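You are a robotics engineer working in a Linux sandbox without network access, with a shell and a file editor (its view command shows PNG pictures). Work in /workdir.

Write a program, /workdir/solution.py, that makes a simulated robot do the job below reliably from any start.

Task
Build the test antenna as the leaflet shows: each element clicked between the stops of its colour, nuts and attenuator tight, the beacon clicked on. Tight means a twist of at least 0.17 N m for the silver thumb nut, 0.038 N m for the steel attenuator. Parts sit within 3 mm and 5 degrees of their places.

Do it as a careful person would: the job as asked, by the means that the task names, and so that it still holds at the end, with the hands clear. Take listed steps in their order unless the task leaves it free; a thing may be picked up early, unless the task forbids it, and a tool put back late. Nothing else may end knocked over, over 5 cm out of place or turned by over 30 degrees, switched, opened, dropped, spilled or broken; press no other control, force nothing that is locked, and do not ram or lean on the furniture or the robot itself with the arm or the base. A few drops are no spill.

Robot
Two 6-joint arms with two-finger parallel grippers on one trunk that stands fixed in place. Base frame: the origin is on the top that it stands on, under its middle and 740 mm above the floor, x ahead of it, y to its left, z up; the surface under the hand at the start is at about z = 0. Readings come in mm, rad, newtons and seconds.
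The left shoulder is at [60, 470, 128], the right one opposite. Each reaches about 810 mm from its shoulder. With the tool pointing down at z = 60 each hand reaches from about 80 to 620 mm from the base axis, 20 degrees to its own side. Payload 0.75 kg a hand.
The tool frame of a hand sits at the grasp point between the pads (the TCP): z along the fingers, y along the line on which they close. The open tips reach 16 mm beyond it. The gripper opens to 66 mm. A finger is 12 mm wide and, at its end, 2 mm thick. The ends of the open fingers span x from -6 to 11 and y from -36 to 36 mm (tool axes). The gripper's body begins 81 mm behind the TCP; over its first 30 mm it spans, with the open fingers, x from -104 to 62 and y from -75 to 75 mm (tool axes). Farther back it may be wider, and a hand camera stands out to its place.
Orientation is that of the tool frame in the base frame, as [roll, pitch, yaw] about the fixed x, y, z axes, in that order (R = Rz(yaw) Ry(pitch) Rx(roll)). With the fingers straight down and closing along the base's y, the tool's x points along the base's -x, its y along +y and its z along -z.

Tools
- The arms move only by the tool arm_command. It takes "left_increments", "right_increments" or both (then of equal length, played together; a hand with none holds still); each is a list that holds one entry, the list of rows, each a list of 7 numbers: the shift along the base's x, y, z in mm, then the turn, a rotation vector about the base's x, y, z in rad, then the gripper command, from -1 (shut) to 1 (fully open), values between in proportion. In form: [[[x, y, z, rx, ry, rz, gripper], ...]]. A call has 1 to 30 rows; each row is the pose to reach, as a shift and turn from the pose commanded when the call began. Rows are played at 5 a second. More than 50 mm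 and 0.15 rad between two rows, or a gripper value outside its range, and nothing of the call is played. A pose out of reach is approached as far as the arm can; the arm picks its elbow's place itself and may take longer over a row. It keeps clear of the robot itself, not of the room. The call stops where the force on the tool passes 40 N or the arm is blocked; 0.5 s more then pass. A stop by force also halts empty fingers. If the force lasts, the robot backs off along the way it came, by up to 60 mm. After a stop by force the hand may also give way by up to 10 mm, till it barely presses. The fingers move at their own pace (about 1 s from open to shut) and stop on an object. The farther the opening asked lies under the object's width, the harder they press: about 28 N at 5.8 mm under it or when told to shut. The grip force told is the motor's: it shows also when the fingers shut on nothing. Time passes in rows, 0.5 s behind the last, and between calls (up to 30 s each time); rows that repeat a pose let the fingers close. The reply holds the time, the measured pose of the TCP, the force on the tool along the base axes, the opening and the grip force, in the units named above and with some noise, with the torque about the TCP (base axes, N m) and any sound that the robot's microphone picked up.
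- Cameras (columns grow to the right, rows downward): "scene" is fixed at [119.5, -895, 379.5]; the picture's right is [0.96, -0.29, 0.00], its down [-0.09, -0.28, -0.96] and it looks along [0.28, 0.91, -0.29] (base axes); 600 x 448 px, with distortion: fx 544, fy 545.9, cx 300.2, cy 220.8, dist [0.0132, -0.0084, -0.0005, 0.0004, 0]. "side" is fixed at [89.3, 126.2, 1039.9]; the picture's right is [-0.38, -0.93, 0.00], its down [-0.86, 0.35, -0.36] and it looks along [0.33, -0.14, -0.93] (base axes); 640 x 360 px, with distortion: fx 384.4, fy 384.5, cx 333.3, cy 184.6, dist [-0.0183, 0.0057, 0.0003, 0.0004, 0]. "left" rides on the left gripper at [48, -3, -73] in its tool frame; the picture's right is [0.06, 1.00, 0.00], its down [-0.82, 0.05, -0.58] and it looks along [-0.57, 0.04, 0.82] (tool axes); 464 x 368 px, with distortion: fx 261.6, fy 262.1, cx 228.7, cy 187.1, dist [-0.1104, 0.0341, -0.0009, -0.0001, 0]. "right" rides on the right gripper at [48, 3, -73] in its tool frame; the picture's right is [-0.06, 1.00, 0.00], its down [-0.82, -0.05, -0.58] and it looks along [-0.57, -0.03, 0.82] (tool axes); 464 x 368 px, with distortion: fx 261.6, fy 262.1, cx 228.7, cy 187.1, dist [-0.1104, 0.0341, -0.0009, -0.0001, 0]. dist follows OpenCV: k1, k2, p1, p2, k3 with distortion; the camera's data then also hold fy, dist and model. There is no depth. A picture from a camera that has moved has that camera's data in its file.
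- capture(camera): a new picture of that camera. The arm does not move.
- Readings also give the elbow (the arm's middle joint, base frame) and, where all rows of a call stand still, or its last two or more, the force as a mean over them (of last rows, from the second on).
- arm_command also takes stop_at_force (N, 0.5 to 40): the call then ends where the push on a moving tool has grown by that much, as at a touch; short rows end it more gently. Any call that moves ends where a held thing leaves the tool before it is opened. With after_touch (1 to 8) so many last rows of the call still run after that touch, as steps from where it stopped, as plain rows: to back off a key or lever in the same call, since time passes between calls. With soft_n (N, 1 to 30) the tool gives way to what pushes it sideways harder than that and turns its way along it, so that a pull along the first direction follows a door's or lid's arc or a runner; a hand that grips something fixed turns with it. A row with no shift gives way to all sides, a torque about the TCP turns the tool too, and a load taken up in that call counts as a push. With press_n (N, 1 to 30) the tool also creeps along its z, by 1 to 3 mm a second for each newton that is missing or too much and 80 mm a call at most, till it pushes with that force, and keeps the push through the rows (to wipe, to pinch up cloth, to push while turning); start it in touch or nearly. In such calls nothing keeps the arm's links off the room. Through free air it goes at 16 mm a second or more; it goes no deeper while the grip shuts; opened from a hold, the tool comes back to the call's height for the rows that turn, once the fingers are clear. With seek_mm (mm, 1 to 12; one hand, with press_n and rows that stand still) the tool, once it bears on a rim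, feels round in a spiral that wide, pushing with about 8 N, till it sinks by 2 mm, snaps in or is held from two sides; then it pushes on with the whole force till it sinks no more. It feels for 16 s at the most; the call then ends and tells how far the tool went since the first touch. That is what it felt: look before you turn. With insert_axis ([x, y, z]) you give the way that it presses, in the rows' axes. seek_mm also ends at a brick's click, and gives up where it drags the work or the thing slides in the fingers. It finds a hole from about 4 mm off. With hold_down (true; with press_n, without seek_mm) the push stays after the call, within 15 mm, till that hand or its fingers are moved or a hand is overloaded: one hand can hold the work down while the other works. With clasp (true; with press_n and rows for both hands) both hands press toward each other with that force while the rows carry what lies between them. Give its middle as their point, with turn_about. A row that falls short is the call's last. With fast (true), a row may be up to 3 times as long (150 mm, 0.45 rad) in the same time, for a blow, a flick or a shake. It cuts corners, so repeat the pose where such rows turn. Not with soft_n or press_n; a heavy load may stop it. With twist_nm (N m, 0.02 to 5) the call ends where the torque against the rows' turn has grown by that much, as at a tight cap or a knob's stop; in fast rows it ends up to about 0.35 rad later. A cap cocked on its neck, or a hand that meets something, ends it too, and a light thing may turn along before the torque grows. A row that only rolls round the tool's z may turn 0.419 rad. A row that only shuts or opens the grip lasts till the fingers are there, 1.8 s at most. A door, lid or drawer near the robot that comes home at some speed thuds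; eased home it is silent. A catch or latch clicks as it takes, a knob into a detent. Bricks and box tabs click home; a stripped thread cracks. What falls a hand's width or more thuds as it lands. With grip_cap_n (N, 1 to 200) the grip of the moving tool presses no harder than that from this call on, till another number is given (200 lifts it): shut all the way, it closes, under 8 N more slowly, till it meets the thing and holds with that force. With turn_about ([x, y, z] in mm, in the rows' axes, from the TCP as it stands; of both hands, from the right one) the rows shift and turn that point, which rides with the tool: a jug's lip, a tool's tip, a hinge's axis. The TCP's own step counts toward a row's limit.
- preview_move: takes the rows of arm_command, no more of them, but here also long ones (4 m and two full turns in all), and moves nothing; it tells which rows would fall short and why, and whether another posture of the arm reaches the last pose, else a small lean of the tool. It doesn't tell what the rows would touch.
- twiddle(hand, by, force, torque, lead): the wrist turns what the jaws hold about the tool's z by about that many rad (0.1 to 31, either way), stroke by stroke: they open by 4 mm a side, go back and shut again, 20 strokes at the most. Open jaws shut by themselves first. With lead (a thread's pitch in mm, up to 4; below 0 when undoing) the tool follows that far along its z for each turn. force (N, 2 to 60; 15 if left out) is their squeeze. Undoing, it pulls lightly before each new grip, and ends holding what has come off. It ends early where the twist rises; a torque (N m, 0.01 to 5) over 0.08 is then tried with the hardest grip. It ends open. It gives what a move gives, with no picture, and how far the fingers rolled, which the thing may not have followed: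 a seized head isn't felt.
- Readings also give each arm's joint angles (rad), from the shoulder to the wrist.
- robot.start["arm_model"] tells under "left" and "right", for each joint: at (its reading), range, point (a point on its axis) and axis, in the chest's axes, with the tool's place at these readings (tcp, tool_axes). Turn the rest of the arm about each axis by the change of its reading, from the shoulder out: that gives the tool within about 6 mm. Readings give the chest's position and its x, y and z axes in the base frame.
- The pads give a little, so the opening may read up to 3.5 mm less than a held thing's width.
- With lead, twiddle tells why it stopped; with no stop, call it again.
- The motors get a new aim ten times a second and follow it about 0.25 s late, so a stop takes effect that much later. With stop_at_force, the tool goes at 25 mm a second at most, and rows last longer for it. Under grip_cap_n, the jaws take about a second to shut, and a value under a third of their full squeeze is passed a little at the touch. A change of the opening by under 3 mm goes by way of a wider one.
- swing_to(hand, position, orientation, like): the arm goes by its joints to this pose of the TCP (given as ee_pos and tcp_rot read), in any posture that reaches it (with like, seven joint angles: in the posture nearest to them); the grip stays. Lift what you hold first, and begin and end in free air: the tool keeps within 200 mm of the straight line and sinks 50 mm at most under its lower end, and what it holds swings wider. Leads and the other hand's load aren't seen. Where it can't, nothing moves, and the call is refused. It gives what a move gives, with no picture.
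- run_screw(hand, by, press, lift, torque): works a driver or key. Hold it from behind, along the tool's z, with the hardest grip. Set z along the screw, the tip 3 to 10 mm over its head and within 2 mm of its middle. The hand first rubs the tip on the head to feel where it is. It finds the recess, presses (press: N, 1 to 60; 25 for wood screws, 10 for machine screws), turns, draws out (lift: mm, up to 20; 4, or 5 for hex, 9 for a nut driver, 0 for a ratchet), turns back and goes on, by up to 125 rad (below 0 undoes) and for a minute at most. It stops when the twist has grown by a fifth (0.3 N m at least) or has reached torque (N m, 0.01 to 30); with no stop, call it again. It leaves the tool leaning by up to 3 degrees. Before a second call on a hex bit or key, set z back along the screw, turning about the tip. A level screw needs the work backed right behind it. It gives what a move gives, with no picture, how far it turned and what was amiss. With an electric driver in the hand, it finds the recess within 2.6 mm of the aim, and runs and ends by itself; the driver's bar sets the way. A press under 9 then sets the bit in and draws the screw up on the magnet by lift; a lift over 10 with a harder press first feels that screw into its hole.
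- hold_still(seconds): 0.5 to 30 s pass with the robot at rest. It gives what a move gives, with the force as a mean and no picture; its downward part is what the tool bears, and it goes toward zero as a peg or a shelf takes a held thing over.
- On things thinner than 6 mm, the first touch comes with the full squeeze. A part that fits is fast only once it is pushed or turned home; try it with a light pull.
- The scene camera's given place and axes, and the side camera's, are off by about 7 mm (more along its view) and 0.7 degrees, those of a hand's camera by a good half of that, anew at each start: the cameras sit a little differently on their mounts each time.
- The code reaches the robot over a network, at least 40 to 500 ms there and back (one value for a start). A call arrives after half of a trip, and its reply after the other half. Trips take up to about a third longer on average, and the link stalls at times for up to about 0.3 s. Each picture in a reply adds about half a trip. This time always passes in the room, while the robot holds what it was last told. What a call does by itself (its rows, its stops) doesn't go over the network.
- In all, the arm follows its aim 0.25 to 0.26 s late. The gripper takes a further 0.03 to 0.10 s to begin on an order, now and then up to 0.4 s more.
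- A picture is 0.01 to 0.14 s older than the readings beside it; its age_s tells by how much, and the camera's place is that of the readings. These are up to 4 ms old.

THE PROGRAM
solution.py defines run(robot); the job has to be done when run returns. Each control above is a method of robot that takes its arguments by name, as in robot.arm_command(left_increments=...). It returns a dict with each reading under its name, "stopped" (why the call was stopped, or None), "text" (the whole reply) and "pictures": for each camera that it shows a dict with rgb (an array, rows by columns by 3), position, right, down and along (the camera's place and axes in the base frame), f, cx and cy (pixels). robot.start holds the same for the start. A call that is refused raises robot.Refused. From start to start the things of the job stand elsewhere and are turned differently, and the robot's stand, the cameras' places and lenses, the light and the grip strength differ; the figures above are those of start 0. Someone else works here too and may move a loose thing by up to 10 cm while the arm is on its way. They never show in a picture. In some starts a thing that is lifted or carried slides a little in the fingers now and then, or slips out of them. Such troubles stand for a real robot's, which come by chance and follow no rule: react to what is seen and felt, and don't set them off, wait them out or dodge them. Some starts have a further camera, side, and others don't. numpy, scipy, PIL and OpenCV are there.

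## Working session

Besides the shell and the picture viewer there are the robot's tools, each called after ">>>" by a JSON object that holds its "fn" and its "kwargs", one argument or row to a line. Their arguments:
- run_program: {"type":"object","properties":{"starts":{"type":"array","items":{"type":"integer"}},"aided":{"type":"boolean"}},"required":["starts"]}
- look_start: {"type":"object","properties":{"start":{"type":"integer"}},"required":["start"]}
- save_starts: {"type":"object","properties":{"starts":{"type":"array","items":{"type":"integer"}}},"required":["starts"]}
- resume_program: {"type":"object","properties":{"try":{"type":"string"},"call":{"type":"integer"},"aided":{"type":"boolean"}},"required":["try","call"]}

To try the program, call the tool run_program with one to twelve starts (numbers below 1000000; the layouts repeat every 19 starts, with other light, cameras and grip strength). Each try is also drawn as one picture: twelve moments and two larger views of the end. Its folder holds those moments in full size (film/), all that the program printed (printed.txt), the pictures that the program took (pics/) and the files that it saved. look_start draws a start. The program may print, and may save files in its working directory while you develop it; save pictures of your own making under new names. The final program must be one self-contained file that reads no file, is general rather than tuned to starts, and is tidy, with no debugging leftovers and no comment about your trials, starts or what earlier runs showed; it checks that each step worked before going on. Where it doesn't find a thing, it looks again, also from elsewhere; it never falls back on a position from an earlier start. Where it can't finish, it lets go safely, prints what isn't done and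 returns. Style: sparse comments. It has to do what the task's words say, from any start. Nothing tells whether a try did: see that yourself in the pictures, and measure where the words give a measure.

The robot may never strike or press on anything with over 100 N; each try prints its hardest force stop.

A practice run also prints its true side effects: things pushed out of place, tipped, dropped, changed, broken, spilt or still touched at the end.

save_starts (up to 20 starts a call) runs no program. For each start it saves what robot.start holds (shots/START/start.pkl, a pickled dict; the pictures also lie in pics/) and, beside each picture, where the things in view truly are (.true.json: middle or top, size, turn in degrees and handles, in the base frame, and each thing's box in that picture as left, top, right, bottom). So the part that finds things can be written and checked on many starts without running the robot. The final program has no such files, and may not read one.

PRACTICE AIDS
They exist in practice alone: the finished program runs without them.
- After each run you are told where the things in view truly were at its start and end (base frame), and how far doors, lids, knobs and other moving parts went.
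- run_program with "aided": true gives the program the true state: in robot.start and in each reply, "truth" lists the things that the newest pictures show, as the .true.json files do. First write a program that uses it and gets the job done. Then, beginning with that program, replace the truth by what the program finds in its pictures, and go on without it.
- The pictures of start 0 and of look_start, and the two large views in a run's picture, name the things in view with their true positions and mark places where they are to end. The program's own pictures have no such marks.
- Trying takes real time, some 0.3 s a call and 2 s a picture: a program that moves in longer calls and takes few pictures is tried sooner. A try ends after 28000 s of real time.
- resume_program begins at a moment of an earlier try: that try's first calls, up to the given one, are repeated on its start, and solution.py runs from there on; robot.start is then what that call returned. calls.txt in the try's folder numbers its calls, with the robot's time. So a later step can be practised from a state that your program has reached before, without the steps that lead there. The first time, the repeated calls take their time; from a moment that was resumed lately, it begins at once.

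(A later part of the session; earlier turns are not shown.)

>>> {"fn": "run_program", "kwargs": {
  "starts": [228,229,230,231,232,234,235,236,238,239,240,244]
}}

```text
start 228: the program ran to its end; ended at 1412 s after 767 calls; force stops 0; side effects: none; picture: runs/042_start228/film.png
truly, at the start (base frame, mm): aluminium boom middle [273.0, -60.0, 24.0], turned -90.0 degrees; black post middle [468.0, 127.0, 31.0], turned 162.0 degrees; cream bush middle [273.0, 290.0, 14.0], turned 176.0 degrees; black post middle [448.0, -60.0, 31.0], turned -137.0 degrees; cream bush middle [610.0, -321.0, 6.0], turned 44.0 degrees; silver thumb nut middle [295.0, 176.0, 15.0], turned -90.0 degrees; silver thumb nut middle [295.0, -296.0, 15.0], turned -90.0 degrees; black reflector middle [463.0, -347.0, 24.0], turned -14.0 degrees; white dipole middle [518.0, 189.0, 22.0], turned 84.0 degrees; brown director middle [381.0, -306.0, 24.0], turned -103.0 degrees; red director middle [210.0, 56.0, 20.0], turned -79.0 degrees; orange director middle [229.0, -251.0, 24.0], turned -150.0 degrees; yellow director middle [498.0, 270.0, 19.0], turned -57.0 degrees; green director middle [187.0, -155.0, 16.0], turned -145.0 degrees; blue director middle [316.0, 224.0, 24.0], turned -134.0 degrees; purple director middle [505.0, 61.0, 20.0], turned -57.0 degrees
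truly, at the end (base frame, mm): aluminium boom middle [365.0, -60.0, 89.0], turned -90.0 degrees; black post middle [365.0, 116.0, 45.0], turned 142.0 degrees; cream bush middle [364.0, 116.0, 74.0], turned -51.0 degrees; black post middle [364.0, -236.0, 45.0], turned -2.0 degrees; cream bush middle [365.0, -236.0, 74.0], turned 132.0 degrees; silver thumb nut middle [364.0, 116.0, 102.0], turned -9.0 degrees; silver thumb nut middle [364.0, -236.0, 102.0], turned -16.0 degrees; black reflector middle [365.0, 78.0, 102.0], turned 91.0 degrees; white dipole middle [365.0, 42.0, 105.0], turned 90.0 degrees; brown director middle [365.0, 4.0, 102.0], turned 91.0 degrees; red director middle [365.0, -30.0, 102.0], turned 90.0 degrees; orange director middle [365.0, -64.0, 102.0], turned -89.0 degrees; yellow director middle [365.0, -98.0, 102.0], turned -89.0 degrees; green director middle [365.0, -132.0, 102.0], turned 91.0 degrees; blue director middle [365.0, -166.0, 102.0], turned 92.0 degrees; purple director middle [365.0, -200.0, 102.0], turned 90.0 degrees
The antenna is built.
END real 3007 calls 767 t1412 cpu 305

start 229: the program ran to its end; ended at 1351 s after 762 calls; force stops 0; side effects: none; picture: runs/042_start229/film.png
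truly, at the start (base frame, mm): aluminium boom middle [273.0, 40.0, 24.0], turned -90.0 degrees; black post middle [154.0, 259.0, 23.0], turned 96.0 degrees; cream bush middle [237.0, 255.0, 14.0], turned -11.0 degrees; black post middle [502.0, 107.0, 23.0], turned -18.0 degrees; cream bush middle [323.0, -303.0, 14.0], turned -79.0 degrees; silver thumb nut middle [295.0, 276.0, 15.0], turned -90.0 degrees; silver thumb nut middle [295.0, -196.0, 15.0], turned -90.0 degrees; black reflector middle [206.0, -213.0, 16.0], turned 121.0 degrees; white dipole middle [192.0, 312.0, 20.0], turned 70.0 degrees; brown director middle [516.0, -263.0, 16.0], turned 17.0 degrees; red director middle [205.0, 65.0, 16.0], turned -7.0 degrees; orange director middle [473.0, -259.0, 24.0], turned -15.0 degrees; yellow director middle [363.0, 282.0, 24.0], turned -156.0 degrees; green director middle [502.0, -24.0, 16.0], turned 172.0 degrees; blue director middle [500.0, 355.0, 16.0], turned 171.0 degrees; purple director middle [365.0, 393.0, 24.0], turned 167.0 degrees
truly, at the end (base frame, mm): aluminium boom middle [365.0, 39.0, 89.0], turned -90.0 degrees; black post middle [365.0, 215.0, 45.0], turned -129.0 degrees; cream bush middle [366.0, 215.0, 74.0], turned 94.0 degrees; black post middle [365.0, -137.0, 45.0], turned 54.0 degrees; cream bush middle [365.0, -137.0, 74.0], turned -3.0 degrees; silver thumb nut middle [365.0, 216.0, 102.0], turned -83.0 degrees; silver thumb nut middle [365.0, -136.0, 102.0], turned 132.0 degrees; black reflector middle [365.0, 177.0, 102.0], turned -92.0 degrees; white dipole middle [365.0, 141.0, 105.0], turned 90.0 degrees; brown director middle [365.0, 103.0, 102.0], turned -89.0 degrees; red director middle [365.0, 69.0,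 102.0], turned -90.0 degrees; orange director middle [365.0, 35.0, 102.0], turned 91.0 degrees; yellow director middle [365.0, 1.0, 102.0], turned -89.0 degrees; green director middle [364.0, -33.0, 102.0], turned 90.0 degrees; blue director middle [364.0, -67.0, 102.0], turned -90.0 degrees; purple director middle [364.0, -101.0, 102.0], turned -90.0 degrees
The antenna is built.
END real 2701 calls 762 t1351 cpu 191

start 230: the program ran to its end; ended at 1630 s after 848 calls; force stops 0; side effects: none; picture: runs/042_start230/film.png
truly, at the start (base frame, mm): aluminium boom middle [273.0, -110.0, 24.0], turned -90.0 degrees; black post middle [168.0, 3.0, 23.0], turned 12.0 degrees; cream bush middle [113.0, -44.0, 6.0], turned -111.0 degrees; black post middle [382.0, -352.0, 31.0], turned 122.0 degrees; cream bush middle [131.0, -154.0, 6.0], turned -127.0 degrees; silver thumb nut middle [306.0, 114.0, 15.0], turned -136.0 degrees; silver thumb nut middle [295.0, -346.0, 15.0], turned -90.0 degrees; black reflector middle [434.0, -460.0, 24.0], turned 66.0 degrees; white dipole middle [196.0, 234.0, 20.0], turned -22.0 degrees; brown director middle [499.0, -278.0, 20.0], turned -82.0 degrees; red director middle [529.0, 154.0, 16.0], turned 10.0 degrees; orange director middle [500.0, -397.0, 16.0], turned -176.0 degrees; yellow director middle [194.0, 143.0, 16.0], turned 7.0 degrees; green director middle [236.0, -424.0, 24.0], turned 1.0 degrees; blue director middle [359.0, 253.0, 24.0], turned -115.0 degrees; purple director middle [240.0, 126.0, 24.0], turned 34.0 degrees
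truly, at the end (base frame, mm): aluminium boom middle [365.0, -110.0, 89.0], turned -90.0 degrees; black post middle [364.0, 66.0, 45.0], turned 52.0 degrees; cream bush middle [364.0, 65.0, 74.0], turned -82.0 degrees; black post middle [365.0, -286.0, 45.0], turned 138.0 degrees; cream bush middle [365.0, -285.0, 74.0], turned -172.0 degrees; silver thumb nut middle [365.0, 66.0, 102.0], turned -10.0 degrees; silver thumb nut middle [365.0, -286.0, 102.0], turned -113.0 degrees; black reflector middle [365.0, 28.0, 102.0], turned 90.0 degrees; white dipole middle [392.0, -7.0, 42.0], turned -90.0 degrees; brown director middle [365.0, -46.0, 102.0], turned -90.0 degrees; orange director middle [365.0, -114.0, 102.0], turned -91.0 degrees; yellow director middle [365.0, -148.0, 102.0], turned -90.0 degrees; green director middle [365.0, -182.0, 102.0], turned -89.0 degrees; blue director middle [365.0, -216.0, 102.0], turned 92.0 degrees; purple director middle [365.0, -250.0, 102.0], turned -92.0 degrees; steel attenuator middle [414.0, -7.0, 21.0], turned 111.0 degrees
Not done: white element, attenuator, beacon
END real 3236 calls 848 t1630 cpu 544

start 231: the program ran to its end; ended at 1502 s after 814 calls; force stops 0; side effects: none; picture: runs/042_start231/film.png
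truly, at the start (base frame, mm): aluminium boom middle [273.0, -60.0, 24.0], turned -90.0 degrees; black post middle [191.0, 93.0, 23.0], turned 42.0 degrees; cream bush middle [678.0, 201.0, 6.0], turned -173.0 degrees; black post middle [127.0, -220.0, 23.0], turned -174.0 degrees; cream bush middle [237.0, -152.0, 14.0], turned 30.0 degrees; silver thumb nut middle [295.0, 176.0, 15.0], turned -90.0 degrees; silver thumb nut middle [309.0, -281.0, 15.0], turned -2.0 degrees; black reflector middle [514.0, -408.0, 16.0], turned 107.0 degrees; white dipole middle [503.0, 210.0, 20.0], turned 78.0 degrees; brown director middle [261.0, -346.0, 24.0], turned -57.0 degrees; red director middle [482.0, 7.0, 24.0], turned 19.0 degrees; orange director middle [452.0, -208.0, 24.0], turned 18.0 degrees; yellow director middle [247.0, 191.0, 24.0], turned 37.0 degrees; green director middle [187.0, -360.0, 16.0], turned -129.0 degrees; blue director middle [186.0, 179.0, 16.0], turned -6.0 degrees; purple director middle [406.0, 282.0, 24.0], turned -51.0 degrees
truly, at the end (base frame, mm): aluminium boom middle [365.0, -60.0, 89.0], turned -90.0 degrees; black post middle [366.0, 116.0, 45.0], turned -34.0 degrees; cream bush middle [365.0, 116.0, 74.0], turned -97.0 degrees; black post middle [366.0, -235.0, 45.0], turned 52.0 degrees; cream bush middle [366.0, -235.0, 74.0], turned 16.0 degrees; silver thumb nut middle [366.0, 116.0, 102.0], turned 159.0 degrees; silver thumb nut middle [365.0, -236.0, 102.0], turned 79.0 degrees; black reflector middle [365.0, 78.0, 102.0], turned 89.0 degrees; white dipole middle [365.0, 42.0, 105.0], turned 90.0 degrees; brown director middle [365.0, 4.0, 102.0], turned 89.0 degrees; red director middle [365.0, -30.0, 102.0],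 turned 89.0 degrees; orange director middle [365.0, -64.0, 102.0], turned -91.0 degrees; yellow director middle [365.0, -98.0, 102.0], turned -91.0 degrees; green director middle [365.0, -132.0, 102.0], turned -92.0 degrees; blue director middle [365.0, -166.0, 102.0], turned -92.0 degrees; purple director middle [365.0, -200.0, 102.0], turned 88.0 degrees
The antenna is built.
END real 3123 calls 814 t1502 cpu 330

start 232: the program ran to its end; ended at 1738 s after 865 calls; force stops 0; side effects: none; picture: runs/042_start232/film.png
truly, at the start (base frame, mm): aluminium boom middle [273.0, -60.0, 24.0], turned -90.0 degrees; black post middle [470.0, 70.0, 31.0], turned -128.0 degrees; cream bush middle [425.0, 176.0, 14.0], turned -27.0 degrees; black post middle [161.0, -41.0, 23.0], turned -150.0 degrees; cream bush middle [238.0, -133.0, 14.0], turned 8.0 degrees; silver thumb nut middle [312.0, 173.0, 15.0], turned -63.0 degrees; silver thumb nut middle [295.0, -296.0, 15.0], turned -90.0 degrees; black reflector middle [503.0, -344.0, 16.0], turned -96.0 degrees; white dipole middle [508.0, 266.0, 22.0], turned 130.0 degrees; brown director middle [339.0, -360.0, 24.0], turned 120.0 degrees; red director middle [194.0, 153.0, 7.0], turned -25.0 degrees; orange director middle [508.0, -415.0, 16.0], turned -114.0 degrees; yellow director middle [194.0, 235.0, 16.0], turned -150.0 degrees; green director middle [203.0, -318.0, 16.0], turned -149.0 degrees; blue director middle [530.0, 188.0, 16.0], turned 101.0 degrees; purple director middle [212.0, -15.0, 20.0], turned 140.0 degrees
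truly, at the end (base frame, mm): aluminium boom middle [365.0, -59.0, 89.0], turned -90.0 degrees; black post middle [365.0, 117.0, 45.0], turned -96.0 degrees; cream bush middle [365.0, 117.0, 74.0], turned 160.0 degrees; black post middle [366.0, -235.0, 45.0], turned -179.0 degrees; cream bush middle [365.0, -236.0, 74.0], turned 38.0 degrees; silver thumb nut middle [365.0, 116.0, 102.0], turned 0.0 degrees; silver thumb nut middle [365.0, -236.0, 102.0], turned -100.0 degrees; black reflector middle [365.0, 79.0, 102.0], turned 90.0 degrees; white dipole middle [365.0, 43.0, 105.0], turned 90.0 degrees; brown director middle [365.0, 5.0, 102.0], turned -88.0 degrees; red director middle [365.0, -29.0, 102.0], turned 89.0 degrees; orange director middle [365.0, -63.0, 102.0], turned -89.0 degrees; yellow director middle [365.0, -97.0, 102.0], turned 92.0 degrees; green director middle [365.0, -131.0, 102.0], turned 92.0 degrees; blue director middle [366.0, -165.0, 102.0], turned 92.0 degrees; purple director middle [366.0, -199.0, 102.0], turned -91.0 degrees
The antenna is built.
END real 3456 calls 865 t1738 cpu 353

start 234: the program ran to its end; ended at 1733 s after 868 calls; force stops 0; side effects: none; picture: runs/042_start234/film.png
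truly, at the start (base frame, mm): aluminium boom middle [273.0, -60.0, 24.0], turned -90.0 degrees; black post middle [383.0, 188.0, 31.0], turned 33.0 degrees; cream bush middle [490.0, 72.0, 12.0], turned 86.0 degrees; black post middle [159.0, -71.0, 23.0], turned 126.0 degrees; cream bush middle [139.0, -26.0, 6.0], turned 15.0 degrees; silver thumb nut middle [295.0, 176.0, 15.0], turned -90.0 degrees; silver thumb nut middle [295.0, -296.0, 15.0], turned -90.0 degrees; black reflector middle [207.0, -269.0, 16.0], turned 107.0 degrees; white dipole middle [199.0, 240.0, 20.0], turned -26.0 degrees; brown director middle [375.0, -333.0, 24.0], turned -89.0 degrees; red director middle [258.0, 231.0, 24.0], turned 26.0 degrees; orange director middle [184.0, -320.0, 16.0], turned 94.0 degrees; yellow director middle [501.0, 275.0, 16.0], turned 92.0 degrees; green director middle [507.0, -65.0, 7.0], turned -140.0 degrees; blue director middle [200.0, 82.0, 16.0], turned -116.0 degrees; purple director middle [466.0, 194.0, 24.0], turned 123.0 degrees
truly, at the end (base frame, mm): aluminium boom middle [365.0, -60.0, 89.0], turned -90.0 degrees; black post middle [365.0, 116.0, 45.0], turned -74.0 degrees; cream bush middle [365.0, 116.0, 74.0], turned 137.0 degrees; black post middle [365.0, -236.0, 45.0], turned -159.0 degrees; cream bush middle [366.0, -236.0, 74.0], turned -45.0 degrees; silver thumb nut middle [365.0, 116.0, 102.0], turned 168.0 degrees; silver thumb nut middle [366.0, -236.0, 102.0], turned -55.0 degrees; black reflector middle [365.0, 78.0, 102.0], turned -91.0 degrees; white dipole middle [365.0, 42.0, 105.0], turned -90.0 degrees; brown director middle [365.0, 4.0, 102.0], turned 90.0 degrees; red director middle [365.0, -30.0, 102.0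], turned -89.0 degrees; orange director middle [365.0, -64.0, 102.0], turned -91.0 degrees; yellow director middle [365.0, -98.0, 102.0], turned -89.0 degrees; green director middle [365.0, -132.0, 102.0], turned 89.0 degrees; blue director middle [365.0, -166.0, 102.0], turned -92.0 degrees; purple director middle [365.0, -200.0, 102.0], turned 92.0 degrees
The antenna is built.
END real 3380 calls 868 t1732 cpu 337

start 235: the program ran to its end; ended at 1683 s after 917 calls; force stops 0; side effects: none; picture: runs/042_start235/film.png
truly, at the start (base frame, mm): aluminium boom middle [273.0, -60.0, 24.0], turned -90.0 degrees; black post middle [478.0, 35.0, 31.0], turned -81.0 degrees; cream bush middle [165.0, 141.0, 6.0], turned -122.0 degrees; black post middle [191.0, -326.0, 23.0], turned -44.0 degrees; cream bush middle [462.0, -185.0, 14.0], turned -178.0 degrees; silver thumb nut middle [299.0, 158.0, 15.0], turned 11.0 degrees; silver thumb nut middle [280.0, -282.0, 15.0], turned 87.0 degrees; black reflector middle [529.0, -331.0, 16.0], turned -115.0 degrees; white dipole middle [418.0, 284.0, 28.0], turned 125.0 degrees; brown director middle [185.0, -397.0, 16.0], turned -147.0 degrees; red director middle [182.0, 183.0, 7.0], turned 49.0 degrees; orange director middle [175.0, -252.0, 16.0], turned 60.0 degrees; yellow director middle [508.0, 206.0, 16.0], turned -91.0 degrees; green director middle [421.0, -317.0, 24.0], turned 171.0 degrees; blue director middle [349.0, 221.0, 24.0], turned -44.0 degrees; purple director middle [207.0, 289.0, 16.0], turned 36.0 degrees
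truly, at the end (base frame, mm): aluminium boom middle [365.0, -60.0, 89.0], turned -90.0 degrees; black post middle [366.0, 115.0, 45.0], turned -156.0 degrees; cream bush middle [366.0, 115.0, 74.0], turned -165.0 degrees; black post middle [364.0, -236.0, 45.0], turned -164.0 degrees; cream bush middle [365.0, -236.0, 74.0], turned -29.0 degrees; silver thumb nut middle [366.0, 116.0, 102.0], turned -87.0 degrees; silver thumb nut middle [365.0, -236.0, 102.0], turned -50.0 degrees; black reflector middle [366.0, 78.0, 102.0], turned -91.0 degrees; white dipole middle [366.0, 42.0, 105.0], turned -90.0 degrees; brown director middle [366.0, 4.0, 102.0], turned -90.0 degrees; red director middle [365.0, -30.0, 102.0], turned -90.0 degrees; orange director middle [365.0, -64.0, 102.0], turned -89.0 degrees; yellow director middle [365.0, -98.0, 102.0], turned 91.0 degrees; green director middle [365.0, -132.0, 102.0], turned -89.0 degrees; blue director middle [365.0, -166.0, 102.0], turned -89.0 degrees; purple director middle [365.0, -200.0, 102.0], turned 91.0 degrees
The antenna is built.
END real 3385 calls 917 t1683 cpu 340

start 236: the program ran to its end; ended at 1656 s after 902 calls; force stops 0; side effects: none; picture: runs/042_start236/film.png
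truly, at the start (base frame, mm): aluminium boom middle [273.0, 40.0, 24.0], turned -90.0 degrees; black post middle [306.0, 98.0, 31.0], turned -174.0 degrees; cream bush middle [369.0, 400.0, 14.0], turned -16.0 degrees; black post middle [235.0, -238.0, 31.0], turned -72.0 degrees; cream bush middle [163.0, -291.0, 6.0], turned -170.0 degrees; silver thumb nut middle [293.0, 292.0, 15.0], turned 25.0 degrees; silver thumb nut middle [279.0, -180.0, 15.0], turned 126.0 degrees; black reflector middle [404.0, -218.0, 24.0], turned -20.0 degrees; white dipole middle [521.0, 324.0, 20.0], turned -16.0 degrees; brown director middle [530.0, -286.0, 16.0], turned -141.0 degrees; red director middle [209.0, 141.0, 16.0], turned 76.0 degrees; orange director middle [433.0, -78.0, 24.0], turned -26.0 degrees; yellow director middle [198.0, 191.0, 16.0], turned 71.0 degrees; green director middle [177.0, -148.0, 16.0], turned -45.0 degrees; blue director middle [510.0, 192.0, 7.0], turned -174.0 degrees; purple director middle [413.0, 330.0, 24.0], turned 121.0 degrees
truly, at the end (base frame, mm): aluminium boom middle [365.0, 40.0, 89.0], turned -90.0 degrees; black post middle [366.0, 215.0, 45.0], turned -145.0 degrees; cream bush middle [365.0, 215.0, 74.0], turned 28.0 degrees; black post middle [365.0, -137.0, 45.0], turned 152.0 degrees; cream bush middle [365.0, -136.0, 74.0], turned -68.0 degrees; silver thumb nut middle [366.0, 215.0, 102.0], turned -71.0 degrees; silver thumb nut middle [365.0, -137.0, 102.0], turned -35.0 degrees; black reflector middle [366.0, 178.0, 102.0], turned -89.0 degrees; white dipole middle [365.0, 142.0, 105.0], turned -90.0 degrees; brown director middle [365.0, 104.0, 102.0], turned 89.0 degrees; red director middle [365.0, 70.0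, 102.0], turned -90.0 degrees; orange director middle [365.0, 36.0, 102.0], turned -89.0 degrees; yellow director middle [365.0, 2.0, 102.0], turned -89.0 degrees; green director middle [365.0, -32.0, 102.0], turned 89.0 degrees; blue director middle [365.0, -66.0, 102.0], turned 88.0 degrees; purple director middle [365.0, -100.0, 102.0], turned -90.0 degrees
The antenna is built.
END real 3505 calls 902 t1656 cpu 330

start 238: the program ran to its end; ended at 1317 s after 731 calls; force stops 0; side effects: none; picture: runs/042_start238/film.png
truly, at the start (base frame, mm): aluminium boom middle [215.0, -14.0, 17.0], turned 104.0 degrees; black post middle [441.0, 66.0, 31.0], turned 104.0 degrees; cream bush middle [441.0, -46.0, 14.0], turned 31.0 degrees; black post middle [385.0, -287.0, 31.0], turned -29.0 degrees; cream bush middle [476.0, -277.0, 14.0], turned 29.0 degrees; silver thumb nut middle [295.0, 176.0, 15.0], turned -90.0 degrees; silver thumb nut middle [277.0, -279.0, 15.0], turned -95.0 degrees; black reflector middle [305.0, -424.0, 24.0], turned -86.0 degrees; white dipole middle [352.0, 286.0, 28.0], turned -27.0 degrees; brown director middle [337.0, -335.0, 24.0], turned 84.0 degrees; red director middle [346.0, 199.0, 24.0], turned 175.0 degrees; orange director middle [234.0, -379.0, 24.0], turned 178.0 degrees; yellow director middle [407.0, 260.0, 25.0], turned 0.0 degrees; green director middle [192.0, -357.0, 16.0], turned -4.0 degrees; blue director middle [169.0, 236.0, 16.0], turned 170.0 degrees; purple director middle [513.0, 206.0, 16.0], turned -59.0 degrees
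truly, at the end (base frame, mm): aluminium boom middle [364.0, -60.0, 89.0], turned -90.0 degrees; black post middle [365.0, 117.0, 45.0], turned 100.0 degrees; cream bush middle [365.0, 117.0, 74.0], turned -29.0 degrees; black post middle [364.0, -236.0, 45.0], turned -90.0 degrees; cream bush middle [365.0, -236.0, 74.0], turned -83.0 degrees; silver thumb nut middle [365.0, 116.0, 102.0], turned -3.0 degrees; silver thumb nut middle [365.0, -236.0, 102.0], turned -27.0 degrees; black reflector middle [364.0, 78.0, 102.0], turned 89.0 degrees; white dipole middle [364.0, 42.0, 105.0], turned -90.0 degrees; brown director middle [364.0, 4.0, 102.0], turned -90.0 degrees; red director middle [364.0, -30.0, 102.0], turned -89.0 degrees; orange director middle [364.0, -64.0, 102.0], turned -89.0 degrees; yellow director middle [364.0, -98.0, 102.0], turned 91.0 degrees; green director middle [364.0, -132.0, 102.0], turned 91.0 degrees; blue director middle [364.0, -166.0, 102.0], turned -88.0 degrees; purple director middle [364.0, -200.0, 102.0], turned 92.0 degrees
The antenna is built.
END real 2848 calls 731 t1317 cpu 270

start 239: the program ran to its end; ended at 1720 s after 897 calls; force stops 0; side effects: none; picture: runs/042_start239/film.png
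truly, at the start (base frame, mm): aluminium boom middle [225.0, -52.0, 18.0], turned 113.0 degrees; black post middle [507.0, -30.0, 15.0], turned 85.0 degrees; cream bush middle [360.0, 176.0, 14.0], turned -90.0 degrees; black post middle [348.0, -360.0, 31.0], turned 148.0 degrees; cream bush middle [567.0, -337.0, 6.0], turned -178.0 degrees; silver thumb nut middle [295.0, 176.0, 15.0], turned -90.0 degrees; silver thumb nut middle [315.0, -249.0, 15.0], turned 173.0 degrees; black reflector middle [431.0, -201.0, 24.0], turned 11.0 degrees; white dipole middle [523.0, 215.0, 20.0], turned -47.0 degrees; brown director middle [531.0, -409.0, 16.0], turned -157.0 degrees; red director middle [407.0, 225.0, 24.0], turned -71.0 degrees; orange director middle [509.0, -261.0, 7.0], turned 165.0 degrees; yellow director middle [461.0, 294.0, 24.0], turned -75.0 degrees; green director middle [186.0, -359.0, 16.0], turned -1.0 degrees; blue director middle [423.0, 54.0, 24.0], turned -1.0 degrees; purple director middle [238.0, 179.0, 24.0], turned -127.0 degrees
truly, at the end (base frame, mm): aluminium boom middle [365.0, -61.0, 89.0], turned -90.0 degrees; black post middle [364.0, 116.0, 45.0], turned 83.0 degrees; cream bush middle [365.0, 115.0, 74.0], turned 36.0 degrees; black post middle [365.0, -237.0, 45.0], turned 133.0 degrees; cream bush middle [364.0, -236.0, 74.0], turned -37.0 degrees; silver thumb nut middle [365.0, 116.0, 102.0], turned -64.0 degrees; silver thumb nut middle [365.0, -236.0, 102.0], turned -101.0 degrees; black reflector middle [365.0, 77.0, 102.0], turned -89.0 degrees; white dipole middle [365.0, 41.0, 105.0], turned -90.0 degrees; brown director middle [365.0, 3.0, 102.0], turned -89.0 degrees; red director middle [365.0, -31.0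, 102.0], turned 91.0 degrees; orange director middle [365.0, -65.0, 102.0], turned 91.0 degrees; yellow director middle [365.0, -99.0, 102.0], turned -89.0 degrees; green director middle [365.0, -133.0, 102.0], turned 91.0 degrees; blue director middle [365.0, -167.0, 102.0], turned 92.0 degrees; purple director middle [365.0, -201.0, 102.0], turned -91.0 degrees
The antenna is built.
END real 3085 calls 897 t1720 cpu 238

start 240: the program ran to its end; ended at 1512 s after 825 calls; force stops 0; side effects: none; picture: runs/042_start240/film.png
truly, at the start (base frame, mm): aluminium boom middle [273.0, -10.0, 24.0], turned -90.0 degrees; black post middle [187.0, 193.0, 9.0], turned 81.0 degrees; cream bush middle [151.0, 29.0, 6.0], turned -42.0 degrees; black post middle [440.0, -307.0, 31.0], turned 19.0 degrees; cream bush middle [125.0, -29.0, 6.0], turned -172.0 degrees; silver thumb nut middle [297.0, 237.0, 16.0], turned 77.0 degrees; silver thumb nut middle [316.0, -259.0, 15.0], turned -146.0 degrees; black reflector middle [507.0, -334.0, 16.0], turned 168.0 degrees; white dipole middle [479.0, 177.0, 28.0], turned 117.0 degrees; brown director middle [213.0, -252.0, 20.0], turned -147.0 degrees; red director middle [395.0, 352.0, 24.0], turned -123.0 degrees; orange director middle [496.0, -201.0, 19.0], turned 133.0 degrees; yellow director middle [528.0, 272.0, 16.0], turned -65.0 degrees; green director middle [209.0, -185.0, 16.0], turned -16.0 degrees; blue director middle [411.0, 248.0, 24.0], turned -87.0 degrees; purple director middle [212.0, 304.0, 16.0], turned 23.0 degrees
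truly, at the end (base frame, mm): aluminium boom middle [365.0, -10.0, 89.0], turned -90.0 degrees; black post middle [366.0, 165.0, 45.0], turned -38.0 degrees; cream bush middle [366.0, 165.0, 74.0], turned -177.0 degrees; black post middle [365.0, -186.0, 45.0], turned 49.0 degrees; cream bush middle [365.0, -187.0, 74.0], turned 172.0 degrees; silver thumb nut middle [366.0, 166.0, 102.0], turned -105.0 degrees; silver thumb nut middle [365.0, -186.0, 102.0], turned -133.0 degrees; black reflector middle [366.0, 128.0, 102.0], turned 88.0 degrees; white dipole middle [366.0, 92.0, 105.0], turned 90.0 degrees; brown director middle [365.0, 54.0, 102.0], turned 89.0 degrees; red director middle [365.0, 20.0, 102.0], turned 90.0 degrees; orange director middle [365.0, -14.0, 102.0], turned 88.0 degrees; yellow director middle [365.0, -48.0, 102.0], turned 91.0 degrees; green director middle [365.0, -82.0, 102.0], turned 90.0 degrees; blue director middle [365.0, -116.0, 102.0], turned -90.0 degrees; purple director middle [365.0, -150.0, 102.0], turned 91.0 degrees
The antenna is built.
END real 2947 calls 825 t1512 cpu 201

start 244: the program ran to its end; ended at 1483 s after 864 calls; force stops 0; side effects: none; picture: runs/042_start244/film.png
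truly, at the start (base frame, mm): aluminium boom middle [273.0, -110.0, 24.0], turned -90.0 degrees; black post middle [145.0, 77.0, 23.0], turned -45.0 degrees; cream bush middle [466.0, 175.0, 14.0], turned -1.0 degrees; black post middle [306.0, -259.0, 31.0], turned -10.0 degrees; cream bush middle [498.0, -228.0, 6.0], turned -5.0 degrees; silver thumb nut middle [295.0, 126.0, 15.0], turned -90.0 degrees; silver thumb nut middle [304.0, -327.0, 15.0], turned 178.0 degrees; black reflector middle [493.0, -319.0, 19.0], turned 19.0 degrees; white dipole middle [500.0, 117.0, 22.0], turned 83.0 degrees; brown director middle [438.0, -396.0, 24.0], turned -18.0 degrees; red director middle [527.0, 234.0, 16.0], turned 89.0 degrees; orange director middle [235.0, -268.0, 24.0], turned -7.0 degrees; yellow director middle [490.0, 33.0, 19.0], turned 34.0 degrees; green director middle [219.0, -417.0, 19.0], turned 88.0 degrees; blue director middle [218.0, 34.0, 19.0], turned -14.0 degrees; purple director middle [167.0, -108.0, 16.0], turned 155.0 degrees
truly, at the end (base frame, mm): aluminium boom middle [365.0, -110.0, 89.0], turned -90.0 degrees; black post middle [365.0, 65.0, 45.0], turned 103.0 degrees; cream bush middle [365.0, 65.0, 74.0], turned 105.0 degrees; black post middle [364.0, -287.0, 45.0], turned -26.0 degrees; cream bush middle [365.0, -287.0, 74.0], turned -156.0 degrees; silver thumb nut middle [365.0, 65.0, 102.0], turned 72.0 degrees; silver thumb nut middle [365.0, -287.0, 102.0], turned -135.0 degrees; black reflector middle [366.0, 28.0, 102.0], turned 90.0 degrees; white dipole middle [366.0, -8.0, 105.0], turned 90.0 degrees; brown director middle [365.0, -46.0, 102.0], turned 90.0 degrees; red director middle [365.0, -80.0, 102.0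], turned 90.0 degrees; orange director middle [365.0, -114.0, 102.0], turned -91.0 degrees; yellow director middle [365.0, -148.0, 102.0], turned -91.0 degrees; green director middle [365.0, -182.0, 102.0], turned -89.0 degrees; blue director middle [365.0, -216.0, 102.0], turned -89.0 degrees; purple director middle [365.0, -250.0, 102.0], turned 89.0 degrees
The antenna is built.
END real 3009 calls 864 t1483 cpu 184
```

```bash
cd /workdir && ls runs | tail -15 && wc -l src/* && ls runs/042_start230
```

```text
039_start214
040_start214
041_start214
042_start228
042_start229
042_start230
042_start231
042_start232
042_start234
042_start235
042_start236
042_start238
042_start239
042_start240
042_start244
   99 src/10_geom.py
  118 src/20_shape.py
  105 src/25_kit.py
  141 src/30_view.py
  353 src/40_arm.py
  245 src/45_find.py
   70 src/47_parts.py
  191 src/50_scene.py
  127 src/60_plan.py
  268 src/70_skills.py
  171 src/80_job.py
    6 src/90_run.py
 1894 total
calls.txt
ck110.pkl
ck136.pkl
ck159.pkl
ck176.pkl
ck278.pkl
ck367.pkl
ck389.pkl
ck407.pkl
ck428.pkl
ck446.pkl
ck463.pkl
ck478.pkl
ck505.pkl
ck526.pkl
ck541.pkl
ck569.pkl
ck594.pkl
ck61.pkl
ck89.pkl
d0065_sight.jpg
d0067_sight.jpg
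d0076_aim.jpg
d0076_hold.jpg
d0089_confirm.jpg
d0092_sight.jpg
d0094_sight.jpg
d0100_aim.jpg
d0100_hold.jpg
d0110_confirm.jpg
d0113_sight.jpg
d0115_sight.jpg
d0125_aim.jpg
d0125_hold.jpg
d0136_confirm.jpg
d0139_sight.jpg
d0141_sight.jpg
d0147_aim.jpg
d0147_hold.jpg
d0159_confirm.jpg
d0161_sight.jpg
d0163_sight.jpg
d0169_aim.jpg
d0169_hold.jpg
d0176_confirm.jpg
d0179_sight.jpg
d0181_sight.jpg
d0187_aim.jpg
d0187_hold.jpg
d0278_confirm.jpg
d0281_sight.jpg
d0283_sight.jpg
d0288_aim.jpg
d0288_hold.jpg
d0367_confirm.jpg
d0370_sight.jpg
d0372_sight.jpg
d0381_aim.jpg
d0381_hold.jpg
d0389_confirm.jpg
d0393_sight.jpg
d0395_sight.jpg
d0401_aim.jpg
d0401_hold.jpg
d0407_confirm.jpg
d0409_sight.jpg
d0411_sight.jpg
d0417_aim.jpg
d0417_hold.jpg
d0428_confirm.jpg
d0432_sight.jpg
d0434_sight.jpg
d0441_hold.jpg
d0446_sight.jpg
d0449_sight.jpg
d0451_sight.jpg
d0456_aim.jpg
d0456_hold.jpg
d0463_confirm.jpg
d0465_sight.jpg
d0467_sight.jpg
d0472_aim.jpg
d0472_hold.jpg
d0478_confirm.jpg
d0481_sight.jpg
d0483_sight.jpg
d0494_aim.jpg
d0494_hold.jpg
d0505_confirm.jpg
d0507_sight.jpg
d0509_sight.jpg
d0515_aim.jpg
d0515_hold.jpg
d0526_confirm.jpg
d0529_sight.jpg
d0531_sight.jpg
d0536_hold.jpg
d0541_sight.jpg
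d0545_sight.jpg
d0547_sight.jpg
d0558_aim.jpg
d0558_hold.jpg
d0569_confirm.jpg
d0571_sight.jpg
d0573_sight.jpg
d0582_aim.jpg
d0582_hold.jpg
d0594_confirm.jpg
d0597_sight.jpg
d0599_sight.jpg
d0605_aim.jpg
d0605_hold.jpg
d0625_sight.jpg
d0638_confirm.jpg
d0640_sight.jpg
d0686_sight.jpg
d0701_confirm.jpg
d0703_sight.jpg
d0754_sight.jpg
film
film.png
log.pkl
pics
printed.txt
solution.py
trace.txt
```

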